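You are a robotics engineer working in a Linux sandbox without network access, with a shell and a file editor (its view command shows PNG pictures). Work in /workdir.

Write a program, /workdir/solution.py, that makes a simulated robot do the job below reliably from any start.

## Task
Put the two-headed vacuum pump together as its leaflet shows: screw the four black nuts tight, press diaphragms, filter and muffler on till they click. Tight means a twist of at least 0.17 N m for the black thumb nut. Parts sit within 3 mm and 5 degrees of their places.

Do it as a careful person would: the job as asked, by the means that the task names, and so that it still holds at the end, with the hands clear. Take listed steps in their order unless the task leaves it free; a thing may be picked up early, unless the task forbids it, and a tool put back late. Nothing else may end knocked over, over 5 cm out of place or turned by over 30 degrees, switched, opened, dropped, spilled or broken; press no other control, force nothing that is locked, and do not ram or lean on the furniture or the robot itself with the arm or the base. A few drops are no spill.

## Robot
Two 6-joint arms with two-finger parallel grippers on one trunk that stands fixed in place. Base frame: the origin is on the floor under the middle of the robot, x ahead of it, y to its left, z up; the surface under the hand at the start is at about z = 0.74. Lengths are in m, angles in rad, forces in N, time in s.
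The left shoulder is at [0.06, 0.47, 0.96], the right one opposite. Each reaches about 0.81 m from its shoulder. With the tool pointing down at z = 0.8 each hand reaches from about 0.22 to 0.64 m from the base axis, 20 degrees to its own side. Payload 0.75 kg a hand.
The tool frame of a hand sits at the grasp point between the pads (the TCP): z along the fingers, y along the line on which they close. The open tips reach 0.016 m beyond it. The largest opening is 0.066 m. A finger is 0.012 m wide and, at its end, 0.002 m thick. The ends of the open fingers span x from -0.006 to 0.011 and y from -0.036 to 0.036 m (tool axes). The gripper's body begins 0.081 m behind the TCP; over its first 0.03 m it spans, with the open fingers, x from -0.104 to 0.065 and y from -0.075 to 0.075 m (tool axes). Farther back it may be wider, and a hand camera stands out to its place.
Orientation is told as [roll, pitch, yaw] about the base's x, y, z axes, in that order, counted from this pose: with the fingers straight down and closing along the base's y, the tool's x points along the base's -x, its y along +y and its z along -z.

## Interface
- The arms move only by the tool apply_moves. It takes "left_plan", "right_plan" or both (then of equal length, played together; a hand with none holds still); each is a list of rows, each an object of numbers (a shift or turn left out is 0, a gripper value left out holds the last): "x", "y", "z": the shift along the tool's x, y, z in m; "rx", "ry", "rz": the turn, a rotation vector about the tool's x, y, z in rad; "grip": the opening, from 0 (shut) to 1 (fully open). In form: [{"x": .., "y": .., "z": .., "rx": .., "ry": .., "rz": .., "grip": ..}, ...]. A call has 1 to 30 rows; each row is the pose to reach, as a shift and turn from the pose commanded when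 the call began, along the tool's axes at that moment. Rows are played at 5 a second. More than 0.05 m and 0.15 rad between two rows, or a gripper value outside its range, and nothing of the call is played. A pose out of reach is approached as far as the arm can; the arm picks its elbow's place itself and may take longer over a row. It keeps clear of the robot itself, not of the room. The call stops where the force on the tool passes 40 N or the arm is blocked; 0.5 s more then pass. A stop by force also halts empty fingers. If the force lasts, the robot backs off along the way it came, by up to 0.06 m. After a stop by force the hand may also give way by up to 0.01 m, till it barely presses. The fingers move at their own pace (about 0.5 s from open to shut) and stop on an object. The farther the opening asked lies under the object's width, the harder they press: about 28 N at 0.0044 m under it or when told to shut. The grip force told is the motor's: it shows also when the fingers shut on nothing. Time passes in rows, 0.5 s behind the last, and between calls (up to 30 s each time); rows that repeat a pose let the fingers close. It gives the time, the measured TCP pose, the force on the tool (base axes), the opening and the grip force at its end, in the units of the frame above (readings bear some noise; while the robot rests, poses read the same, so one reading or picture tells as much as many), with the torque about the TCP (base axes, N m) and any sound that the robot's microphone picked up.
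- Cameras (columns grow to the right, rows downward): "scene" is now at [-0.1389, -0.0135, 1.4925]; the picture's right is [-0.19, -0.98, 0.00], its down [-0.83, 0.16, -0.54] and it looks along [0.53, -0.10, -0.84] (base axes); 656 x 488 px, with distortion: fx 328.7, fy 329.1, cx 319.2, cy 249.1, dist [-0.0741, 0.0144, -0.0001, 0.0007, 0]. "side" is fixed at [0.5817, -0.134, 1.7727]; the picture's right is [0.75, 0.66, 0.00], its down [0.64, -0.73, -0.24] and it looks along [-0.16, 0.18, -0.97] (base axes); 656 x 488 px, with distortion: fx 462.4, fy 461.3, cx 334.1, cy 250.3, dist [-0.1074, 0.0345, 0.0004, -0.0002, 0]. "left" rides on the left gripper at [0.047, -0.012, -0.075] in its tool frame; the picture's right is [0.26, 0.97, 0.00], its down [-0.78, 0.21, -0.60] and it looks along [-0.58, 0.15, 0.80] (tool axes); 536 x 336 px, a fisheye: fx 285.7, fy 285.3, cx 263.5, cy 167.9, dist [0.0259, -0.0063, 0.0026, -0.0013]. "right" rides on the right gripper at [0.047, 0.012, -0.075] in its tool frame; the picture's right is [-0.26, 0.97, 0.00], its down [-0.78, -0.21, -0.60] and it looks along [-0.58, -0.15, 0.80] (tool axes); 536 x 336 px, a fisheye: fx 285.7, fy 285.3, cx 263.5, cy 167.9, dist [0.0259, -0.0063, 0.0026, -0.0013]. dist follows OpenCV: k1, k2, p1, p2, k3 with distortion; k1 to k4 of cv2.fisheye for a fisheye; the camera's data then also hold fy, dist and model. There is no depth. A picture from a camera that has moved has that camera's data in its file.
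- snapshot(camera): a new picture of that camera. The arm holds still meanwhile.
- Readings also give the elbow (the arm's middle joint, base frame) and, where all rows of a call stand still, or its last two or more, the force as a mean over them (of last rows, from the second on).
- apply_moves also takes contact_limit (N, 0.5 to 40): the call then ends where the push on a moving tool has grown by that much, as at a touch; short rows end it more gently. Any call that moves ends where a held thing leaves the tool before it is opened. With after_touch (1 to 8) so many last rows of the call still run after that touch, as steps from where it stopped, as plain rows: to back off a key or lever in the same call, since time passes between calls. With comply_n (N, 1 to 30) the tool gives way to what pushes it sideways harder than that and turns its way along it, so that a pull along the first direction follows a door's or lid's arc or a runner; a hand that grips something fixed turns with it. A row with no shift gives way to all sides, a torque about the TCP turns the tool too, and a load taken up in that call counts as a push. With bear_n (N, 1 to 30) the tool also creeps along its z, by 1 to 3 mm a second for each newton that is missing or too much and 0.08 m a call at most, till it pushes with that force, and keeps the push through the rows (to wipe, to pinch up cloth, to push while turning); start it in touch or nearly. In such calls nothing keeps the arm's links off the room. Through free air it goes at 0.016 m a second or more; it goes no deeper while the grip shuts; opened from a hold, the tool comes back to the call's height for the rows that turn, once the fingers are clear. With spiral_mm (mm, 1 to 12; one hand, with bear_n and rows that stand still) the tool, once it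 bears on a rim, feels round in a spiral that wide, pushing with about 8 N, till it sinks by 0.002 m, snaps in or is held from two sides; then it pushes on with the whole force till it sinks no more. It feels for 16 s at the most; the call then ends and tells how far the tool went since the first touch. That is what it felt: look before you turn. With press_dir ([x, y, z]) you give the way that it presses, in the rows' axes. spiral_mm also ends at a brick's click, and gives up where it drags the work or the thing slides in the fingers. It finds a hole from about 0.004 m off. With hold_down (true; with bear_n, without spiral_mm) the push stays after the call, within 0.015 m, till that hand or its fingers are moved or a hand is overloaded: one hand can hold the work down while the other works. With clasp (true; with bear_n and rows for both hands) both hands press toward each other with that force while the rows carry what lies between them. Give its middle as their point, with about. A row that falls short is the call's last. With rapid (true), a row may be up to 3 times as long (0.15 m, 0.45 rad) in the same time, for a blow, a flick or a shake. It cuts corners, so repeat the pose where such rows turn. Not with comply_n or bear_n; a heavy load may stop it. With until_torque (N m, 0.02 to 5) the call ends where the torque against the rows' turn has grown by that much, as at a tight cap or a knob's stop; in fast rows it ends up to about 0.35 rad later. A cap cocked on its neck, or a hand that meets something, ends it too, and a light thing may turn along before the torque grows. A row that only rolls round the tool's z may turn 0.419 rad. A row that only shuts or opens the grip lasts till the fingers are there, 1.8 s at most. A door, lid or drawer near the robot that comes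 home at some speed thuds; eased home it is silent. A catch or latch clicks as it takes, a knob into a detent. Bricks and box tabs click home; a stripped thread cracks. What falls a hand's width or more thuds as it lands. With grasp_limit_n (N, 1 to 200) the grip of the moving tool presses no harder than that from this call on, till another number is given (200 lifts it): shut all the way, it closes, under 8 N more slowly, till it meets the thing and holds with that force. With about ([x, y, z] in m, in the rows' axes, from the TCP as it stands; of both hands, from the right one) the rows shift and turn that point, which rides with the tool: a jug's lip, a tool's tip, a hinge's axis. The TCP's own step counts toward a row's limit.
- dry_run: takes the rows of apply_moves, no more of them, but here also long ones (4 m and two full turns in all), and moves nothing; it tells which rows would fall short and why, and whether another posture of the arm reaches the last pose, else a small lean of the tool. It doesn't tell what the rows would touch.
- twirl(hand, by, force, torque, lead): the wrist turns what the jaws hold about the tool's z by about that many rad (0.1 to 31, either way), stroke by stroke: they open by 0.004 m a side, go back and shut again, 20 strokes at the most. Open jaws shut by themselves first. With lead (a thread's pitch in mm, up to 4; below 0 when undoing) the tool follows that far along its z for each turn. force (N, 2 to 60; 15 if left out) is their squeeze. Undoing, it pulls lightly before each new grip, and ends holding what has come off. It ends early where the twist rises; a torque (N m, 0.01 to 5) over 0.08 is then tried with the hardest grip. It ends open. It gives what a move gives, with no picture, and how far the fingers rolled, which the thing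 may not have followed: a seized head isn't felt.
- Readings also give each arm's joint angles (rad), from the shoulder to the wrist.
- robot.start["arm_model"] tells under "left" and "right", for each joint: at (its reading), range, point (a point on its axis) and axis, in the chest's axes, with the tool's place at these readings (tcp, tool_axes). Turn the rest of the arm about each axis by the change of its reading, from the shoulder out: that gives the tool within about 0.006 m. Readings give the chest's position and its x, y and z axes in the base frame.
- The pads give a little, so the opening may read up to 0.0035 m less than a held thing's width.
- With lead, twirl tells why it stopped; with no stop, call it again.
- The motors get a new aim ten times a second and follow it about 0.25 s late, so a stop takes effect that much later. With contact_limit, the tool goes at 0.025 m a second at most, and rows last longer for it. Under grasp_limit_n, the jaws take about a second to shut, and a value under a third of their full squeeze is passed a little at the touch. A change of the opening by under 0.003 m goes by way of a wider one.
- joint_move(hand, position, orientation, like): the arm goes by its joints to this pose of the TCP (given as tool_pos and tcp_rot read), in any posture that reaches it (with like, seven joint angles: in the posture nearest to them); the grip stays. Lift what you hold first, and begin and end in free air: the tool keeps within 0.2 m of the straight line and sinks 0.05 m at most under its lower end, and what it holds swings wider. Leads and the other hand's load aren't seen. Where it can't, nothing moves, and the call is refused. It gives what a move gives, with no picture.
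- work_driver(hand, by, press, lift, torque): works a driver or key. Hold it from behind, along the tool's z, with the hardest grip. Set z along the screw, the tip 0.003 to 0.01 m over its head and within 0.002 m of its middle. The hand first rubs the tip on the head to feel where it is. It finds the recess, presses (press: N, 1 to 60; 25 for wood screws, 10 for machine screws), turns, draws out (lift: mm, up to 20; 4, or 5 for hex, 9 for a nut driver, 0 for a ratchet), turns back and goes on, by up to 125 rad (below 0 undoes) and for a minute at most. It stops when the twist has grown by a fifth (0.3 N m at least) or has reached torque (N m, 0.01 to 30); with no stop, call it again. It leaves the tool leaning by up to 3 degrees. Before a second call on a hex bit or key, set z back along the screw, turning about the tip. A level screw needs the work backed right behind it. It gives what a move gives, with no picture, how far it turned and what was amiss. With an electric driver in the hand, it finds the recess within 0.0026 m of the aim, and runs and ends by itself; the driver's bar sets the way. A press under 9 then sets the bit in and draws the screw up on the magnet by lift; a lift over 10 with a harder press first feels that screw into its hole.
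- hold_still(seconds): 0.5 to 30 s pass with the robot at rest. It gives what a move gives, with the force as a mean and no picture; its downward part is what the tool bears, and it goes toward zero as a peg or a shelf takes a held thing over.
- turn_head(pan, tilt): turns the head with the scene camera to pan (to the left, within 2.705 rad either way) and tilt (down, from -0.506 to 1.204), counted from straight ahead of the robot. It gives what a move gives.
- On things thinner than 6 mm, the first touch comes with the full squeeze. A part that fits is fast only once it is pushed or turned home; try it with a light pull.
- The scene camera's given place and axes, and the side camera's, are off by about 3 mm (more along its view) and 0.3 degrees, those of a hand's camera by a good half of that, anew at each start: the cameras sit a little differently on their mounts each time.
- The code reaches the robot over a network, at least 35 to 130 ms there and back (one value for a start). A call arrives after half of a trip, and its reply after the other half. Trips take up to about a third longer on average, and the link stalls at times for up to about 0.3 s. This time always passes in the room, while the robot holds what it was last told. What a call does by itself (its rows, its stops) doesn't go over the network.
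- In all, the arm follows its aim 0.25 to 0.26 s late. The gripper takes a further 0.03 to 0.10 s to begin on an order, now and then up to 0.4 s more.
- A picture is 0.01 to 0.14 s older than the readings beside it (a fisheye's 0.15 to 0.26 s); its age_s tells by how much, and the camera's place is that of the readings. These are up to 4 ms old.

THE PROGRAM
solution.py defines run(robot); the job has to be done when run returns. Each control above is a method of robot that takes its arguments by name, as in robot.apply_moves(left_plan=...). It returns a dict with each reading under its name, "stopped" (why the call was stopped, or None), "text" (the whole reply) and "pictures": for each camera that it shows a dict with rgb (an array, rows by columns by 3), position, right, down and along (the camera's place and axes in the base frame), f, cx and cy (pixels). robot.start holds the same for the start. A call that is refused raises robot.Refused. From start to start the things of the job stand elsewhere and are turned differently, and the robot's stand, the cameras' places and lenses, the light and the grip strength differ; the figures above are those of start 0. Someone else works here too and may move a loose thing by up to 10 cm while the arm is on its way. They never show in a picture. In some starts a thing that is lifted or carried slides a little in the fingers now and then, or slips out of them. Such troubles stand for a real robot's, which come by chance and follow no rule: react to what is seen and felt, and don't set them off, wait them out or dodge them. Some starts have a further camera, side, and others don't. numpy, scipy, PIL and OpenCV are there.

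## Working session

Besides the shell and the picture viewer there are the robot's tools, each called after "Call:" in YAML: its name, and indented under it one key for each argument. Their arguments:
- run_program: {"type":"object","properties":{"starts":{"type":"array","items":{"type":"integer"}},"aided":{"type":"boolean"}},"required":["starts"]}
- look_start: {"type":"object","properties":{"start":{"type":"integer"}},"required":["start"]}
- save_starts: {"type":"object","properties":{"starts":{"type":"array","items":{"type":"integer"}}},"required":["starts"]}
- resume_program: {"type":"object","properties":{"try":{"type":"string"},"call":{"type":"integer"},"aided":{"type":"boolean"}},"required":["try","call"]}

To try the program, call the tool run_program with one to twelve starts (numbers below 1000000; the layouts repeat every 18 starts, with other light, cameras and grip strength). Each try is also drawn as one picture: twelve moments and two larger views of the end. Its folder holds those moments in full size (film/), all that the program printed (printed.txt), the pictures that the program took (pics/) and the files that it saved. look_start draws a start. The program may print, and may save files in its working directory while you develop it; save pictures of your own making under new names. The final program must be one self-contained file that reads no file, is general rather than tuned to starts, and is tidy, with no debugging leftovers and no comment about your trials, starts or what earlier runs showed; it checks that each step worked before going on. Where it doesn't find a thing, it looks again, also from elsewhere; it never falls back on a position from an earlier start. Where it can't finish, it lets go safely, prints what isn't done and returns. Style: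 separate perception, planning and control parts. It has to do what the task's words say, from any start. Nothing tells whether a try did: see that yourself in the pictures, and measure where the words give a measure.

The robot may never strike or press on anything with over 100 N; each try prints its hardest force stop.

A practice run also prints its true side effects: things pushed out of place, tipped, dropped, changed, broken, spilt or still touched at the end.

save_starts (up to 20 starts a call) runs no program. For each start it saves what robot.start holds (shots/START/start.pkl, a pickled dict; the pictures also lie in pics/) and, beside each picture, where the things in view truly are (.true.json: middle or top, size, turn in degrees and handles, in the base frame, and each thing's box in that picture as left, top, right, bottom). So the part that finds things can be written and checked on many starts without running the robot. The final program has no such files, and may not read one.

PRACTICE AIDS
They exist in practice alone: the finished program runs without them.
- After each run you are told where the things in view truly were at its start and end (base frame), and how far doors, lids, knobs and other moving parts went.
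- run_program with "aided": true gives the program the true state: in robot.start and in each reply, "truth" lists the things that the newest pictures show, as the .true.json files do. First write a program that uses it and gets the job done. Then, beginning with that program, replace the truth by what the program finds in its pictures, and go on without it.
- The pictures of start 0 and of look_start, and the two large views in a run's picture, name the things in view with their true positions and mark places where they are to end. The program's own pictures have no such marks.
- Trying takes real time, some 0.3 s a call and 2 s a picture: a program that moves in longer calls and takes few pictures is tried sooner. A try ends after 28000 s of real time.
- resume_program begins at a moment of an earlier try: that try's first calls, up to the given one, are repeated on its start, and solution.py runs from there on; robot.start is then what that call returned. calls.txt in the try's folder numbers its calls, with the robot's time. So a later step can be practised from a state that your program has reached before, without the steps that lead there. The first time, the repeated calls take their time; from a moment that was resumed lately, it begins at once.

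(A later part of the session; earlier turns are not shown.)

```bash
cd /workdir; cat src/d_perception.py
```

```text
# ======================================================================
# Perception
# ======================================================================

GUESSED = np.array([8 * MM, 8 * MM, 0, 0, 0, 0.15])
LYING = np.array([2.5 * MM, 2.5 * MM, 0, 0, 0, 0.04])
STANDING = np.array([0.5 * MM, 0.5 * MM, 0, 0, 0, 0.003])
HELD = np.array([1.2 * MM, 1.0 * MM, 1.2 * MM, 0.015, 0.04, 0.015])
PLACED = np.array([0.5 * MM, 0.5 * MM, 2.0 * MM, 0.01, 0.01, 0.005])
FITTED = np.array([0.15 * MM, 0.15 * MM, 0, 0, 0, 0.002])
FINGER_BLADE = np.array([[9, 0, 16.5], [-1, 0, 16.3], [9, 1.5, 16.3], [-20.5, 5, -43], [22, 5, -34.5],
                         [21, 24.5, -41.5], [-21, 22, -45], [-23, 9, -76], [-22, 22, -75]]) * MM
FINGER_KNUCKLE = np.array([[16.5, 5, -32.5], [18.5, 24, -34], [21, 5.5, -40], [25.5, 28.5, -42], [23.5, 6, -46.5],
                           [28, 26, -50.5], [17, 7, -69], [21, 24, -74], [-20, 7, -75], [-20, 22, -75]]) * MM
FINGER_EDGES = (((-2.4, 0.3, 11.7), (-15.6, 3.7, -27.3), (-1, 0, 0), 20),
                ((9.4, 2.3, 13.7), (15.4, 12.1, -13.5), (1, 0, 0), 16),
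                ((1.0, 0.0, 16.2), (8.0, 0.2, 16.7), (0, 0, 1), 4))


def finger_mask(lens, mount, opening, size, margin):
    """The pixels of a hand's picture that its fingers cover."""
    mask = np.zeros(size, np.uint8)
    share = np.linspace(0, 1, 5)[:, None, None]
    for corners in (FINGER_BLADE, FINGER_KNUCKLE):
        i, j = np.triu_indices(len(corners), 1)
        points = (corners[i] * share + corners[j] * (1 - share)).reshape(-1, 3) + [0, opening / 2, 0]
        for side in (1, -1):
            pixels = lens.project(mount.inv(points * [1, side, 1]))
            cv2.fillConvexPoly(mask, cv2.convexHull(np.round(pixels).astype(np.int32)), 1)
    return cv2.dilate(mask, cv2.getStructuringElement(cv2.MORPH_ELLIPSE, (2 * margin + 1,) * 2)) > 0


def sample(image, pixels):
    """The image's values at these pixels, interpolated."""
    shape = pixels.shape[:-1]
    flat = pixels.reshape(-1, 2).astype(np.float32)
    count = len(flat)
    flat = np.vstack([flat, np.zeros((-count % 1024, 2), np.float32)]).reshape(-1, 1024, 2)
    values = cv2.remap(image, flat, None, cv2.INTER_LINEAR, borderMode=cv2.BORDER_REPLICATE)
    return values.reshape(-1, *image.shape[2:])[:count].reshape(shape + image.shape[2:])


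def find_mount(pictures, mount, opening):
    """Where a hand's camera truly sits on the tool, from the outline of the dark, open fingers in its pictures."""
    lens = Lens(pictures[0])
    points, along, outward = np.hstack([
        (np.linspace(a, b, n) * MM + [0, opening / 2, 0], [np.subtract(b, a)] * n, [out] * n) * np.array([1, side, 1])
        for a, b, out, n in FINGER_EDGES for side in (1, -1)])
    images = [cv2.GaussianBlur(picture["rgb"].max(2).astype(np.float32), (0, 0), 0.8) for picture in pictures]
    for width, step, gap in ((7 * MM, 1 * MM, 3.0), (1 * MM, 0.2 * MM, 1.2)):
        pixels, ahead, outside = [lens.project(mount.inv(points + 1e-4 * unit(d))) for d in (0 * along, along, outward)]
        normal = unit(ahead - pixels)[:, ::-1] * [1, -1]
        normal *= gap * np.sign(np.sum((outside - pixels) * normal, 1, keepdims=True))
        shifts = grid(*[(width, step)] * 3)
        pixels = lens.project(mount.inv(points - shifts[:, None]))
        score = sum(np.clip(sample(image, pixels + normal) - sample(image, pixels - normal), 0, 70).sum(1)
                    for image in images)
        mount = mount.shifted(shifts[score.argmax()])
    return mount


TONES = ("mat", "dark", "red", "blue", "sky", "brass", "light")
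CHROMA = np.array([[0.274, 0.397], [0.335, 0.347], [0.56, 0.23], [0.19, 0.32], [0.18, 0.37], [0.45, 0.39]])
MAT, DARK, LIGHT = map(TONES.index, ("mat", "dark", "light"))
KIN = np.array([TONES.index({"light": "dark", "sky": "blue"}.get(name, name)) for name in TONES])


def tones_of(rgb):
    """Sorts balanced colours into the tones, by their shares of red and green and by their brightness."""
    total = rgb.sum(-1) + 1e-3
    tone = np.linalg.norm(rgb[..., None, :2] / total[..., None, None] - CHROMA, axis=-1).argmin(-1)
    tone[(tone == MAT) & (total < 210)] = DARK
    tone[(tone == DARK) & (total > 570)] = LIGHT
    return tone


class Body:
    """A frame with a pose in its parent (or in the room). spread is the covariance that the last fit left."""

    def __init__(self, pose, parent=None):
        self.pose, self.parent, self.spread = pose, parent, np.zeros((6, 6))

    @property
    def place(self):
        return self.pose if self.parent is None else self.parent.place @ self.pose

    @property
    def lineage(self):
        return [self] + (self.parent.lineage if self.parent else [])

    def pixel_motion(self, motion, points):
        """How pixels move with this body's three shifts and three turns, given how they move with its points."""
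        axes = self.parent.place.R if self.parent else np.eye(3)
        return np.concatenate([motion @ axes, np.cross((points - self.place.p)[:, None], motion) @ axes], -1)


class Camera(Body):
    """A camera. Its gain makes the green mat in the given picture come out in the mat's own colour."""

    def __init__(self, picture, pose, parent=None):
        super().__init__(pose, parent)
        rgb = picture["rgb"].reshape(-1, 3).astype(float)
        green = (rgb[:, 1] > 1.2 * rgb[:, 0]) & (rgb[:, 1] > 0.98 * rgb[:, 2]) & (rgb[:, 1] > 50)
        self.gain = PAINT["mat"] / np.median(rgb[green], 0) if green.mean() > 0.01 else np.ones(3)


class Item(Body):
    """A part. play is one sigma of each shift and turn by which a fit may move it.

    edges and support tell how many of its edge points were last in view, and the share confirmed.
    """

    def __init__(self, kind, pose, play=LYING):
        super().__init__(pose)
        self.kind, self.shape, self.play = kind, kind.shape, play
        self.edges, self.support = 0, 0.0

    def attach(self, parent, play):
        self.pose, self.parent, self.play = (parent.place.inv @ self.place if parent else self.place), parent, play

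    def slack(self):
        """A square root of the covariance that its play amounts to; a round part doesn't turn about its axis."""
        root = np.diag(self.play)
        if not self.kind.period:
            root[3:] -= np.outer(self.pose.R[:, 2], self.pose.R[:, 2]) @ root[3:]
        return root


class View:
    """A picture, its camera, and the pixels that are blind."""

    def __init__(self, picture, camera, blind=None):
        self.rgb = picture["rgb"].astype(np.float32)
        self.smooth = cv2.GaussianBlur(self.rgb, (0, 0), 0.6)
        self.tones = tones_of(self.smooth * camera.gain)
        self.lens, self.camera = Lens(picture), camera
        self.clear = np.zeros(self.rgb.shape[:2], bool)
        self.clear[2:-2, 2:-2] = True
        if blind is not None:
            self.clear &= ~blind

    @property
    def eye(self):
        return self.camera.place.p

    def project(self, points):
        return self.lens.project(self.camera.place.inv(points))

    def rays(self, pixels):
        return self.lens.rays(pixels) @ self.camera.place.R.T

    def index(self, pixels):
        x, y = np.round(pixels[..., 0]).astype(int), np.round(pixels[..., 1]).astype(int)
        return np.clip(y, 0, self.clear.shape[0] - 1), np.clip(x, 0, self.clear.shape[1] - 1)

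    def shows(self, pixels):
        return self.clear[self.index(pixels)]

    def on_plane(self, pixels, height):
        rays, eye = self.rays(pixels), self.eye
        return eye + rays * ((height - eye[2]) / np.minimum(rays[..., 2], -0.05))[..., None]


def cast_scene(eye, items, rays, chord=0.0):
    """For rays from eye: the depth of the first hit, the item hit and the colour to expect."""
    depth, owner = np.full(len(rays), np.inf), np.full(len(rays), -1)
    colour = np.tile(PAINT["mat"], (len(rays), 1))
    for index, item in enumerate(items):
        pose = item.place
        towards = pose(item.shape.middle) - eye
        near = np.flatnonzero(towards @ towards - (rays @ towards) ** 2 < item.shape.radius ** 2)
        if len(near):
            d, which, face = item.shape.cast(pose.inv(eye), rays[near] @ pose.R, chord)
            first = d < depth[near]
            hit = near[first]
            depth[hit], owner[hit] = d[first], index
            colour[hit] = item.shape.colours[which[first], face[first]]
    return depth, owner, colour


class Edges:
    """The points on the items' edges that the view should show, and the change of colour across each."""

    def __init__(self, view, items, pitch=4.0):
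        eye = view.eye
        points, tangents, owner = [np.zeros((0, 3))], [np.zeros((0, 3))], [np.zeros(0, int)]
        for index, item in enumerate(items):
            pose = item.place
            spacing = pitch * np.linalg.norm(pose(item.shape.middle) - eye) / view.lens.focal[0]
            p, t = item.shape.outline(pose.inv(eye), spacing)
            points.append(pose(p))
            tangents.append(t @ pose.R.T)
            owner.append(np.full(len(p), index))
        points, tangents, owner = np.vstack(points), np.vstack(tangents), np.concatenate(owner)
        pixels = view.project(points)
        ahead = unit(points - eye) @ view.camera.place.R[:, 2] > 0.3
        keep = np.flatnonzero(view.shows(pixels) & ahead)
        reach = np.linalg.norm(points[keep] - eye, axis=1)
        keep = keep[cast_scene(eye, items, unit(points[keep] - eye), 0.05 * MM)[0] > reach - 0.6 * MM]
        self.view, self.points, self.owner, self.pixels = view, points[keep], owner[keep], pixels[keep]
        self.along = unit(view.project(self.points + tangents[keep] * 1e-4) - self.pixels)
        self.normal = self.along[:, ::-1] * [1, -1]
        self.change = np.zeros((len(keep), 3))
        if len(keep):
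            beside = np.vstack([self.pixels + 1.2 * self.normal, self.pixels - 1.2 * self.normal])
            colour = cast_scene(eye, items, view.rays(beside))[2]
            self.change = colour[:len(keep)] - colour[len(keep):]

    def keep(self, chosen):
        for name in ("points", "owner", "pixels", "along", "normal", "change"):
            setattr(self, name, getattr(self, name)[chosen])

    def strength(self, gradient):
        """How well colour gradients (point, candidate, rgb) across the edges agree with the expected change."""
        size = np.linalg.norm(self.change, axis=1)[:, None]
        signed = np.einsum("nkc,nc->nk", gradient, unit(self.change))
        plain = np.linalg.norm(gradient, axis=-1)
        return np.where(size > 110, np.maximum(signed, 0), np.maximum(signed, 0.7 * plain))

    def match(self, width):
        """The offset along each normal to the likeliest edge in the picture, and its weight."""
        if not len(self.owner):
            return np.zeros(0), np.zeros(0)
        steps = np.arange(-width - 1.0, width + 1.01, 0.5)
        line = self.pixels[:, None] + steps[None, :, None] * self.normal[:, None]
        profile = sum(sample(self.view.smooth, line + s * self.along[:, None]) for s in (-1.0, 0.0, 1.0)) / 3
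        strength = self.strength(profile[:, 2:] - profile[:, :-2])
        left, mid, right, offsets = strength[:, :-2], strength[:, 1:-1], strength[:, 2:], steps[2:-2]
        peak = (mid >= left) & (mid > right) & (mid > 3.0) & self.view.shows(line[:, 2:-2])
        score = peak * np.sqrt(np.minimum(mid, 60)) * np.exp(-(offsets / width) ** 2)
        rows, best = np.arange(len(score)), score.argmax(1)
        left, mid, right = left[rows, best], mid[rows, best], right[rows, best]
        offset = offsets[best] + 0.25 * (left - right) / np.minimum(left - 2 * mid + right, -1e-6)
        found = score[rows, best] > 0
        return np.where(found, offset, 0.0), found * np.minimum(mid / 20, 1.0)

    def motion(self, items, bodies):
        """How each pixel moves as each body moves: (point, 2, body, 6)."""
        view = self.view
        slope = np.stack([view.project(self.points + d) - self.pixels for d in np.eye(3) * 1e-5], -1) / 1e-5
        result = np.zeros((len(self.owner), 2, len(bodies), 6))
        for index, body in enumerate(bodies):
            sign = (np.array([body in item.lineage for item in items], int) - (body in view.camera.lineage))[self.owner]
            own = sign != 0
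            result[own, :, index] = body.pixel_motion(slope[own], self.points[own]) * sign[own, None, None]
        return result


def fit(view, items, slacks, searches=(6, 3, 2)):
    """Adjusts bodies till the items' edges agree with the picture.

    slacks gives, for each body that may move, a square root of the covariance of its pose.
    searches: how many pixels to either side an edge is sought, round by round.
    """
    bodies, roots = list(slacks), np.array(list(slacks.values()))
    starts, state = [body.pose for body in bodies], np.zeros(6 * len(bodies))
    for search in searches:
        edges = Edges(view, items)
        offset, weight = edges.match(search)
        slope = np.einsum("nu,nubk->nbk", edges.normal, edges.motion(items, bodies))
        slope = np.einsum("nbk,bkj->nbj", slope, roots).reshape(len(offset), len(state))
        step = np.zeros(len(state))
        for width in np.geomspace(search * 0.7, max(0.5, search * 0.2), 5):
            w = weight / (1 + ((offset - slope @ step) / width) ** 2) ** 2
            spread = np.linalg.inv(slope.T @ (slope * w[:, None]) + np.eye(len(state)))
            step = spread @ (slope.T @ (w * offset) - state)
        state += step
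        for index, (body, root) in enumerate(zip(bodies, roots)):
            own = slice(6 * index, 6 * index + 6)
            body.pose, body.spread = starts[index].moved(root @ state[own]), root @ spread[own, own] @ root.T
    confirmed = (weight > 0.2) & (np.abs(offset - slope @ step) < 1.0)
    for index, item in enumerate(items):
        item.edges = int((edges.owner == index).sum())
        item.support = confirmed[edges.owner == index].mean() if item.edges else 0.0


def scan(view, items, body, steps):
    """Tries these steps on a body and keeps the one with which the edges agree best."""
    edges = Edges(view, items, 6.0)
    moving = np.flatnonzero(np.abs(edges.motion(items, [body])).sum((1, 2, 3)) > 0)
    if len(moving) < 6:
        return
    edges.keep(moving[::max(1, len(moving) // 250)])
    pixels = edges.pixels[:, None] + np.einsum("nuk,sk->nsu", edges.motion(items, [body])[:, :, 0], steps)
    soft, across = cv2.GaussianBlur(view.rgb, (0, 0), 1.3), 1.5 * edges.normal[:, None]
    strength = edges.strength(sample(soft, pixels + across) - sample(soft, pixels - across))
    score = np.where(view.shows(pixels), np.sqrt(np.minimum(strength, 70)), 2.0).sum(0)
    body.pose = body.pose.moved(steps[score.argmax()])


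def grid(*ranges):
    """All combinations of values; each range is (half its width, its step)."""
    axes = [np.arange(-round(width / step), round(width / step) + 1) * step for width, step in ranges]
    return np.stack(np.meshgrid(*axes, indexing="ij"), -1).reshape(-1, len(ranges))


def sweep_aim(view, items, body, angle):
    """Finds the aim of the camera that this body carries, when it may be off by this angle."""
    turns = grid((angle, 0.009), (angle, 0.009), (angle * 0.6, 0.035)) @ view.camera.place.R.T
    scan(view, items, body, np.hstack([np.cross(view.eye - body.pose.p, turns), turns]))


class Likeness:
    """How far a picture bears out an item's colours.

    seen: the share of it, and of the pixels round it, that should show. inside: how well it has its colours there.
    around: the share of the pixels round it that don't have its tone. ground: the share of them that show the mat.
    """

    def __init__(self, view, item, items):
        self.seen = self.inside = self.around = self.ground = 0.0
        shape, eye, size = item.shape, view.eye, np.array(view.clear.shape[::-1])
        if unit(item.place(shape.middle) - eye) @ view.camera.place.R[:, 2] < 0.5:
            return
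        corners = view.project(item.place(shape.middle + grid(*[(1, 1)] * 3) * (shape.high - shape.low) / 2))
        low, high = np.maximum(corners.min(0), -80), np.minimum(corners.max(0), size + 80)
        if np.any(high <= low):
            return
        step = int(np.sqrt(np.prod(high - low) / 2500)) + 1
        lattice = np.stack(np.meshgrid(*[np.arange(int(a) - 4 * step, b + 4 * step, step) for a, b in zip(low, high)]))
        pixels = lattice.reshape(2, -1).T
        rays = view.rays(pixels)
        depth, _, colour = cast_scene(eye, [item], rays)
        free = view.shows(pixels) & (cast_scene(eye, [i for i in items if i is not item], rays)[0] >= depth)
        own = np.isfinite(depth)
        near, far = [cv2.dilate(own.reshape(lattice.shape[1:]).astype(np.uint8), np.ones((n, n))).ravel() > 0
                     for n in (3, 7)]
        if np.sum(own & free) * step ** 2 >= 25:
            found, expected, ring = KIN[view.tones[view.index(pixels)]], KIN[tones_of(colour)], far & ~near
            self.seen = np.mean(free[own | ring])
            self.inside = np.mean(np.where(found == expected, 1.0, 0.4 * (found != MAT))[own & free])
            beside = np.append(found[ring & free], MAT)
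            self.around, self.ground = np.mean(beside != KIN[TONES.index(item.kind.tone)]), np.mean(beside == MAT)

    @property
    def merit(self):
        return self.inside * self.around


def patches(view, chosen, height):
    """The patches of the chosen pixels, laid out at a height: (middle, length, heading) of each."""
    mask = cv2.morphologyEx(chosen.astype(np.uint8), cv2.MORPH_OPEN, np.ones((2, 2)))
    contours, tree = cv2.findContours(mask, cv2.RETR_CCOMP, cv2.CHAIN_APPROX_NONE)
    found = []
    for number, contour in enumerate(contours):
        if len(contour) > 7 and tree[0, number, 3] < 0:
            middle, sides, angle = cv2.minAreaRect(view.on_plane(contour[:, 0] - 0.5, height)[:, :2].astype(np.float32))
            found.append((np.array(middle), max(sides), np.radians(angle + 90 * (sides[1] > sides[0]))))
    return found


def unexplained(view, items):
    """The pixels that show neither the mat nor a known item."""
    strange, covered = (view.tones != MAT) & view.clear, np.zeros(view.clear.shape, np.uint8)
    rows, columns = np.nonzero(strange)
    if len(rows):
        covered[rows, columns] = cast_scene(view.eye, items, view.rays(np.column_stack([columns, rows])))[1] >= 0
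    return strange & ~cv2.dilate(covered, np.ones((5, 5))).astype(bool)


def guesses(view, kind, strange):
    """Poses at which a part of this kind may be lying."""
    def toned(name):
        return patches(view, strange & (view.tones == TONES.index(name)), TABLE + kind.mark)

    if kind is DRIVE:
        reds, blues = [[middle for middle, length, _ in toned(name) if 0.02 < length < 0.1] for name in ("red", "blue")]
        return [level([*(red + blue) / 2, TABLE], np.arctan2(red[0] - blue[0], blue[1] - red[1])) @ Pose([0.05, 0, 0])
                for red in reds for blue in blues if abs(np.linalg.norm(red - blue) - 2 * BLOCK_Y * MM) < 0.02]
    deep, wide, height = kind.shape.high - kind.shape.low
    size, across = max(deep, wide), np.pi / 2 * (wide > deep)
    found = toned(kind.tone) + patches(view, strange, TABLE + min(kind.mark, height / 2))
    return [level([*middle, TABLE], heading + across + extra) for middle, length, heading in found
            for extra in ((0, np.pi) if kind.period > np.pi else (0,))
            if 0.45 * size < length < 1.25 * size + 2.5 * height]


def detect(view, kind, poses, items):
    """The part of this kind that the picture shows best near one of these poses, or None."""
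    best, best_merit = None, 0.0
    for pose in poses:
        item = Item(kind, pose, GUESSED)
        close = [other for other in items if np.linalg.norm(other.place.p - pose.p) < 0.3]
        if Likeness(view, item, close).merit < 0.45:
            continue
        fit(view, close + [item], {item: item.slack()}, (5, 3, 2, 2))
        like = Likeness(view, item, close)
        merit = like.merit + 0.2 * item.support
        plain = like.seen > 0.7 and like.inside > 0.62 and like.around > 0.8 and like.ground > 0.45
        if plain and item.support > 0.6 and merit > best_merit:
            best, best_merit = item, merit
    return best


class Bench:
    """What is known of the parts, kept up from picture to picture. The drive is the landmark for all else."""

    def __init__(self):
        self.items, self.drive, self.origin = [], None, None
        self.overview, self.open_ground = None, None

    def others(self, item):
        return [other for other in self.items if other is not item]

    def loose(self, kinds=PARTS):
        return [item for item in self.items if item.kind in kinds and item.parent is None]

    def missing(self):
        return [kind for kind in (DRIVE,) + PARTS if sum(item.kind is kind for item in self.items) < kind.count]

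    def track(self, view, carrier, root, searches):
        """Fits the parts and the camera's carrier to a picture; root is the slack of that carrier."""
        before = {item: item.pose for item in self.items}
        fit(view, self.items, {carrier: root, **{item: item.slack() for item in self.items}}, searches)
        for item in self.items:
            if item.support < 0.45 or item.edges < 10:
                item.pose = before[item]

    def review(self, view):
        """Forgets the loose parts that the picture shows to be gone, and looks for those that are missing."""
        for item in self.loose():
            if item.support < 0.7:
                like = Likeness(view, item, self.items)
                if like.seen > 0.75 and (like.inside < 0.5 or like.around < 0.6):
                    self.items.remove(item)
        strange = unexplained(view, self.items) if self.missing() else None
        for kind in self.missing():
            while kind in self.missing() and (self.drive or kind is DRIVE):
                item = detect(view, kind, list(filter(self.within, guesses(view, kind, strange))), self.items)
                if item is None:
                    break
                item.play = STANDING if kind is DRIVE else LYING
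                if kind is DRIVE:
                    self.drive, self.origin = item, item.pose
                self.items.append(item)
                strange = unexplained(view, self.items)

    def within(self, pose):
        """Whether a place belongs to this kit's part of the bench."""
        return 0.2 < pose.p[0] < 0.9 and abs(pose.p[1] - (self.drive.pose.p[1] if self.drive else 0.0)) < 0.44

    def map_ground(self, view):
        """Keeps, from a picture of the whole bench, where nothing but the mat and the known parts are."""
        other = cv2.morphologyEx(unexplained(view, self.items).astype(np.uint8), cv2.MORPH_OPEN, np.ones((2, 2)))
        self.overview, self.open_ground = view, view.clear & (other == 0)

    def on_mat(self, points):
        return self.open_ground[self.overview.index(self.overview.project(points))].all(-1)
```

```bash
cd /workdir; cat src/e_planning.py
```

```text
# ======================================================================
# Planning
# ======================================================================

JOINTS = [0, 1, 3, 4, 5, 6]
WRIST_TO_TCP = 0.2
EASY_REACH = 0.575
RELAY_COST, STROKE_COST, HARD = 6.0, 5.0, 19.0
PAD, HEEL = np.array([4.0, 0.0, 14.0]) * MM, np.array([9.0, 0.0, 16.4]) * MM
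TILTS = np.radians(np.r_[8:48:4, 48:61:3])


class ArmModel:
    """An arm's kinematics, and a running estimate of how far its tool truly lies from where it is read.

    That offset is taken as linear in errors of the joints, of the tool's mount and of the base, and in sag;
    a last term holds what is left, and fades as the hand moves on.
    """
    LEFTOVER = np.array([0.7 * MM] * 3 + [0.004] * 3)

    def __init__(self, start, side):
        model, chest = start["arm_model"][side], np.array(start["chest position"])
        self.zero, self.limits = np.array(model["at"])[JOINTS], np.array(model["range"])[JOINTS]
        self.points, self.axes = np.array(model["point"])[JOINTS] + chest, unit(np.array(model["axis"])[JOINTS])
        self.home = Pose(model["tcp"] + chest, orthonormal(np.array(model["tool_axes"]).T))
        self.shoulder = self.points[1]
        sigma = np.r_[[0.04] * 6, [0.03] * 4, [3 * MM] * 3, [0.01] * 3, [8 * MM] * 3, [0.015] * 3, self.LEFTOVER]
        self.errors, self.doubt = np.zeros(len(sigma)), np.diag(sigma ** 2)
        for q in ([0.3, 0.8, 0.8, 0, 1.1, 0], [0.8, 0.5, 1.2, 0, 1.4, 0.7], [0.8, 0.9, 0.7, 0, 1.0, 0]):
            shift = self.terms(*self.forward(np.array(q)))[:3]
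            gain = self.doubt @ shift.T @ np.linalg.inv(shift @ self.doubt @ shift.T + np.eye(3) * (12 * MM) ** 2)
            self.doubt -= gain @ shift @ self.doubt

    def forward(self, q):
        """The tool's pose as it would be read, and the Jacobian."""
        R, t, axes, points = np.eye(3), np.zeros(3), np.empty((6, 3)), np.empty((6, 3))
        for i, (axis, point) in enumerate(zip(self.axes, self.points)):
            axes[i], points[i] = R @ axis, R @ point + t
            R = R @ turn(axis * (q[i] - self.zero[i]))
            t = points[i] - R @ point
        pose = Pose(t, R) @ self.home
        return pose, np.vstack([np.cross(axes, pose.p - points).T, axes.T])

    @staticmethod
    def terms(pose, jacobian):
        sag = jacobian[:, 1:5] * jacobian[2, 1:5] * [1, 1, 4, 4]
        return np.hstack([jacobian, sag, np.kron(np.eye(2), pose.R), np.eye(6), np.eye(6)])

    def offset(self, q):
        """The step from the read pose to the true one, and its covariance."""
        terms = self.terms(*self.forward(q))
        return terms @ self.errors, terms @ self.doubt @ terms.T

    def learn(self, q, offset, spread):
        """Takes over what a picture has told of the offset."""
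        terms = self.terms(*self.forward(q))
        before = terms @ self.doubt @ terms.T
        gain = self.doubt @ terms.T @ np.linalg.inv(before)
        self.errors = self.errors + gain @ (offset - terms @ self.errors)
        self.doubt = self.doubt - gain @ (before - spread) @ gain.T

    def fade(self, travel):
        kept = np.r_[np.ones(len(self.errors) - 6), [np.exp(-travel / 0.12)] * 6]
        self.errors = self.errors * kept
        self.doubt = self.doubt * np.outer(kept, kept)
        self.doubt[-6:, -6:] += np.diag((1 - kept[-6:] ** 2) * self.LEFTOVER ** 2 + (0.12 * self.LEFTOVER) ** 2)

    def heading(self, point):
        return np.arctan2(point[1] - self.shoulder[1], point[0] - self.shoulder[0])

    def stretch(self, pose):
        return np.linalg.norm(pose.p - WRIST_TO_TCP * pose.R[:, 2] - self.shoulder)

    def solve(self, target, guess=None, true=True):
        """The joint readings that put the tool at this pose (true, or as read), or None."""
        if self.stretch(target) > 0.63:
            return None
        if guess is None:
            swing = (self.heading(target.p) - self.heading(self.home.p)) * self.axes[0, 2]
            guess = [self.zero[0] + swing, 0.7, 1.0, 0.0, 1.1, 0.0]
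        q = np.array(guess, float)
        for _ in range(25):
            pose, jacobian = self.forward(q)
            miss = (pose.moved(self.terms(pose, jacobian) @ self.errors) if true else pose).step_to(target)
            if np.abs(miss).max() < 2e-5:
                q[5] = wrap(q[5])
                return q if np.all((q > self.limits[:, 0]) & (q < self.limits[:, 1])) else None
            step = np.linalg.solve(jacobian.T @ jacobian + 1e-6 * np.eye(6), jacobian.T @ miss)
            q += step * min(1.0, 0.5 / np.abs(step).max())
            q[2] = max(q[2], 0.35)
        return None

    def strain(self, target):
        """A cost for how awkward this pose is to the arm; infinite out of reach."""
        q = self.solve(target)
        if q is None:
            return np.inf
        stretch = self.stretch(self.forward(q)[0])
        excess = np.array([(stretch - EASY_REACH) / 0.01, (0.6 - q[4]) / 0.2, (q[1] - self.limits[1, 1] + 0.08) / 0.03])
        return np.inf if excess.max() > 1.75 else np.sum(np.maximum(excess, 0) ** 2)


def box_points(x, y, z, pitch):
    """Points over the faces of a box (mm)."""
    cells = np.stack(np.meshgrid(*[np.linspace(a, b, int((b - a) / pitch) + 2) for a, b in (x, y, z)]), -1)
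    cells = cells.reshape(-1, 3)
    return cells[np.any((cells == cells.min(0)) | (cells == cells.max(0)), 1)] * MM


def finger_points():
    slices = []
    for back in np.r_[0:36:3, 36:97:6]:
        x = (max(-23, -1 - 0.34 * back), 9 + 0.25 * back if back < 50 else 28)
        slices.append(box_points(x, (0, min(28, 2.2 + 0.36 * back)), (16.4 - back, 16.4 - back), 4))
    return np.unique(np.vstack(slices), axis=0)


FINGER = finger_points()
HAND_BODY = np.vstack([box_points((-22, 22), (-75, 75), (-106, -81), 8), box_points((44, 66), (-24, 24), (-97, -77), 8),
                       box_points((-48, 22), (-22, 22), (-160, -106), 14),
                       box_points((-104, -60), (-22, 22), (-150, -105), 12),
                       box_points((-30, 30), (-30, 30), (-240, -160), 20)])
ROBOT_BASE = Item(Kind("robot's base", Shape([box((-200, 215), (-700, 700), (0, 845), "black")]), 1, "dark", 0, 0), Pose())


def finger_pair(opening):
    finger = FINGER + [0, opening / 2, 0]
    return np.vstack([finger, finger * [1, -1, 1]])


def gaps(points, obstacles, reach):
    """The least distance of the points from each obstacle that they come within reach of."""
    found = []
    for item in obstacles + [ROBOT_BASE]:
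        local = item.place.inv(points)
        near = np.all((local > item.shape.low - reach) & (local < item.shape.high + reach), 1)
        if near.any():
            found.append(item.shape.distance(local[near]).min())
    return found


def crowding(tool, opening, obstacles):
    """A cost for how near the hand comes to other things; infinite where it would touch one."""
    fingers, body = finger_pair(opening), tool(HAND_BODY)
    ends = fingers[:, 2] > 3 * MM
    spare = np.r_[np.array(gaps(tool(fingers[ends]), obstacles, 0.01)) - 0.8 * MM,
                  np.array(gaps(tool(fingers[~ends]), obstacles, 0.01)) - 2.5 * MM,
                  np.array(gaps(body, obstacles, 0.015) + [body[:, 2].min() - TABLE]) - 6 * MM]
    return np.inf if spare.min() < 0 else np.sum((np.maximum(0.0, 6 * MM - spare) / (3 * MM)) ** 2)


def grip_pose(hold, tilt, heading):
    """The tool's pose in the frame of a part that it holds, leaning by tilt and pointing along heading."""
    R = turn([0, -tilt, 0]) @ TOOL_DOWN
    return level(hold.at, heading) @ Pose([-(R @ PAD)[0], 0, hold.tips - (R @ HEEL)[2]], R)


def backed_off(tool, distance):
    """The pose from which the hand comes to this one: above it and a little behind."""
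    return tool.shifted(distance * unit(UP - tool.R[:, 2]))


def lean_cost(tilt):
    return (tilt / 0.25) ** 2


class Site:
    """A place at which an arm is to take a part up or put it down, with room to lift it by rise."""

    def __init__(self, model, pose, obstacles, rise=0.03):
        self.model, self.pose, self.rise = model, pose, rise
        self.obstacles = [item for item in obstacles if np.linalg.norm(item.place.p - pose.p) < 0.35]
        self.known = {}

    def cost(self, tool, opening):
        """How awkward it is to stand at this pose with the fingers open, and to come and go."""
        lifted = tool.shifted(self.rise * UP)
        if max(self.model.stretch(tool), self.model.stretch(lifted)) > EASY_REACH + 0.04:
            return np.inf
        cost = 0.0
        for term in (lambda: self.model.strain(tool), lambda: crowding(tool, opening, self.obstacles),
                     lambda: self.model.strain(lifted),
                     lambda: crowding(backed_off(tool, 0.015), opening, self.obstacles)):
            if np.isfinite(cost):
                cost += term()
        return cost

    def options(self, hold, tilt):
        """The cost of each heading (in the part's frame) along which the hand can hold the part here."""
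        if (hold, tilt) not in self.known:
            aside = wrap(hold.headings + self.pose.yaw - self.model.heading(self.pose.p))
            costs = {heading: 0.6 * angle ** 2 + self.cost(self.pose @ grip_pose(hold, tilt, heading), hold.opening)
                     for heading, angle in zip(hold.headings, aside) if abs(angle) < 1.4 or len(aside) == 2}
            self.known[hold, tilt] = {heading: cost for heading, cost in costs.items() if np.isfinite(cost)}
        return self.known[hold, tilt]

    def effort(self, hold):
        """The least cost of holding the part here, the lean's included."""
        least = np.inf
        for tilt in TILTS:
            if lean_cost(tilt) < least - 1:
                least = min([least] + [lean_cost(tilt) + cost for cost in self.options(hold, tilt).values()])
        return least


class Transfer:
    """One carry of a part by one arm: the hold, the tool's pose in the part's frame, and where it is let go."""

    def __init__(self, cost, item, model, hold, grip, goal):
        self.cost, self.item, self.model, self.hold, self.grip, self.goal = cost, item, model, hold, grip, goal

    @property
    def is_relay(self):
        return self.goal.p[2] < TABLE + 0.01


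def cheapest(plans):
    return min(filter(None, plans), key=lambda plan: plan.cost, default=None)


def plan_transfer(item, hold, source, goal):
    """The best way to carry a part from one site to another with this hold, or None."""
    best = None
    sites = sorted((source, goal), key=lambda site: -len(site.known))
    for tilt in TILTS:
        least = lean_cost(tilt) + 8 * (hold is not item.kind.holds[0])
        if best and best.cost < least + 1:
            break
        if all(site.options(hold, tilt) for site in sites):
            for take, take_cost in source.options(hold, tilt).items():
                for give, give_cost in goal.options(hold, tilt).items():
                    cost = least + take_cost + give_cost
                    if (give == take or not item.kind.period) and (not best or cost < best.cost):
                        best = Transfer(cost, item, source.model, hold, grip_pose(hold, tilt, take),
                                        goal.pose @ level((0, 0, 0), give - take))
    return best


def likenesses(kind, pose):
    """The poses that are as good as this one to a part of this kind."""
    return [pose, pose @ level((0, 0, 0), np.pi)] if kind.period == np.pi else [pose]


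def free_spots(bench, item, models, shunned=None):
    """Poses at which there is room to lay a part down, away from the shunned part; the handiest for these arms first."""
    size = (item.shape.high - item.shape.low)[:2] / (2 * MM)
    outline = box_points((-size[0] - 12, size[0] + 12), (-size[1] - 12, size[1] + 12), (0, 0), 12)
    places = np.pad(grid((0.15, 0.015), (0.32, 0.02)), ((0, 0), (0, 1))) + [0.46, 0.0, TABLE]
    if shunned:
        places = places[np.linalg.norm(places - shunned.place.p, axis=1) > 0.2]
    far = sum(np.maximum(0, np.linalg.norm((places - model.shoulder)[:, :2], axis=1) - 0.55) ** 2 for model in models)
    handiness = far / 0.04 ** 2 + np.linalg.norm(places - item.place.p, axis=1) / 0.15
    spots = []
    for yaw in (np.radians([0, -25, 25, -50, 50, -75, 75]) if item.kind.period else [0.0]):
        points = places[:, None] + level((0, 0, 0), yaw)(outline)
        room = np.min([other.shape.distance(other.place.inv(points + 5 * MM * UP)).min(1) - 0.03 * (other is bench.drive)
                       for other in bench.others(item)], 0)
        cost = handiness + np.maximum(0, 0.02 - room) / 0.005 + 2 * yaw ** 2
        spots += [(cost[i], level(places[i], yaw)) for i in np.flatnonzero((room > 0) & bench.on_mat(points))]
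    return [pose for _, pose in sorted(spots, key=lambda spot: spot[0])]


class Errand:
    """The ways in which the arms can bring a loose part to a seat."""

    def __init__(self, bench, item, seat, models):
        self.bench, self.item, self.obstacles = bench, item, bench.others(item)
        self.sources = [Site(model, item.place, self.obstacles) for model in models]
        self.goals = [Site(model, pose, self.obstacles, seat.mouth + 0.012)
                      for model in models for pose in likenesses(item.kind, bench.drive.pose @ seat.pose)]

    def direct(self):
        return cheapest(plan_transfer(self.item, self.item.kind.holds[0], source, goal)
                        for source in self.sources for goal in self.goals if source.model is goal.model)

    def relay(self, shunned=None):
        """The carry to a spot on the mat from which the part can go on; its cost counts both carries."""
        item, main, relays = self.item, self.item.kind.holds[0], []
        takers = [(source, hold) for source in self.sources for hold in item.kind.holds if source.effort(hold) < np.inf]
        goals = sorted([goal for goal in self.goals if goal.effort(main) < np.inf], key=lambda goal: goal.effort(main))
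        if not takers or not goals:
            return None
        taker = min(takers, key=lambda pair: pair[0].effort(pair[1]))[0]
        for spot in free_spots(self.bench, item, {taker.model, goals[0].model}, shunned)[:80]:
            second = cheapest(plan_transfer(item, main, Site(goal.model, spot, self.obstacles), goal) for goal in goals)
            first = second and cheapest(plan_transfer(item, hold, source, Site(source.model, pose, self.obstacles))
                                        for source, hold in takers for pose in likenesses(item.kind, spot))
            if first:
                first.cost += second.cost + RELAY_COST
                relays.append(first)
            if len(relays) == 5:
                break
        return cheapest(relays)

    def effort(self, obstacles):
        """How hard the part would be to take up among these obstacles."""
        return min(Site(source.model, source.pose, obstacles).effort(hold)
                   for source in self.sources for hold in self.item.kind.holds)

    def drive_shift(self):
        """Where the drive would leave the most room beside the part, without touching another."""
        drive, place = self.bench.drive, self.item.place.p
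        shoulder = min((source.model.shoulder for source in self.sources), key=lambda p: np.linalg.norm(p - place))
        lane = place + np.linspace(0, 0.06, 7)[:, None] * unit((shoulder - place) * [1, 1, 0]) + 0.02 * UP
        foot = box_points(*zip(drive.shape.low[:2] / MM, drive.shape.high[:2] / MM), (3, 3), 8)
        best, best_worth = drive.pose, -np.inf
        for shift in grid((0.04, 0.005), (0.04, 0.005)):
            pose = self.bench.origin.shifted([*shift, 0])
            if np.hypot(*shift) < 0.041 and shift[0] <= 0:
                room = np.array(gaps(pose(foot), self.bench.loose(), 0.04) + [0.04])
                worth = drive.shape.distance(pose.inv(lane)).mean() + 0.5 * shift[0] - 0.3 * np.sum(0.04 - room.clip(0, 0.04))
                if room.min() > 4 * MM and worth > best_worth:
                    best, best_worth = pose, worth
        return best

    def clearing(self):
        """The carry of a neighbour, or the shift of the drive, that makes the part easier to take up; or None."""
        bench, models, drive = self.bench, [source.model for source in self.sources], self.bench.drive
        shifted = Item(DRIVE, self.drive_shift())
        gains = {other: self.effort([each for each in self.obstacles if each is not other]) for other in bench.loose()
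                 if 0 < np.linalg.norm(other.place.p - self.item.place.p) < 0.17}
        gains[drive] = self.effort([each for each in self.obstacles if drive not in each.lineage] + [shifted])
        other = min(gains, key=gains.get)
        if gains[other] >= self.effort(self.obstacles) - RELAY_COST:
            return None
        if other is not drive:
            return Errand(bench, other, nearest_seat(bench, other), models).relay(self.item)
        return cheapest(plan_transfer(drive, hold, Site(model, drive.pose, bench.loose()),
                                      Site(model, shifted.pose, bench.loose())) for model in models for hold in BY_BLOCK)


def nearest_seat(bench, item):
    return min((seat for seat in SEATS if seat.kind is item.kind),
               key=lambda seat: np.linalg.norm(bench.drive.pose(seat.pose.p) - item.place.p))


def plan_fetch(bench, item, seat, models):
    """The next carry that helps a loose part to its seat: there, to a handier spot, or of something in its way."""
    errand = Errand(bench, item, seat, models)
    plan = errand.direct()
    if not plan or plan.cost > 2 * RELAY_COST:
        plan = cheapest([plan, errand.relay()])
    if not plan or (plan.cost > HARD and errand.effort(errand.obstacles) > 0.8 * HARD):
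        plan = errand.clearing() or plan
    return plan


def plan_strokes(model, pose, obstacles):
    """The lean and the two headings between which the hand can turn a nut that sits at this pose."""
    hold, site, best = NUT.holds[0], Site(model, level(pose.p, model.heading(pose.p)), obstacles, 6 * MM), None
    headings = np.radians(np.arange(-72, 73, 4))
    for tilt in TILTS[:9]:
        tools = [site.pose @ grip_pose(hold, tilt, heading) for heading in headings]
        easy = np.r_[False, [site.cost(tool, hold.opening) < STROKE_COST for tool in tools], False]
        for low, high in np.flatnonzero(np.diff(easy)).reshape(-1, 2):
            worth = headings[high - 1] - headings[low] - 2.5 * tilt
            if high - low > 5 and (not best or worth > best[0]):
                best = (worth, tilt, site.pose.yaw + headings[high - 1], site.pose.yaw + headings[low])
    return best and best[1:]


def between(start, end, shares):
    step = start.step_to(end)
    return [start.moved(share * step) for share in shares]


def plan_route(start, end, opening, load, obstacles):
    """The two poses by way of which the hand gets from start to end, as low as there is room.

    load is the part that it carries, or None.
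    """
    points = np.vstack([finger_pair(opening), HAND_BODY])[::2]
    if load:
        points = np.vstack([points, load.pose(box_points(*zip(load.shape.low / MM, load.shape.high / MM), 8))])

    def raised(tool, height):
        rise = max(0.0, height - tool(points)[:, 2].min())
        return tool.shifted(rise * UP - 0.25 * rise * unit(tool.R[:, 2] * [1, 1, 0]))

    margin = min([12 * MM] + [gap - MM for tool in (start, end) for gap in gaps(tool(points), obstacles, 0.012)])
    for height in TABLE + np.arange(0.025 if load else 0.055, 0.2, 0.015):
        way = raised(start, height), raised(end, height)
        shares = np.linspace(0, 1, int(span(*way) / 0.012) + 2)
        if all(min(gaps(tool(points), obstacles, 0.012) + [1]) > max(margin, 6 * MM) for tool in between(*way, shares)):
            break
    return way
```

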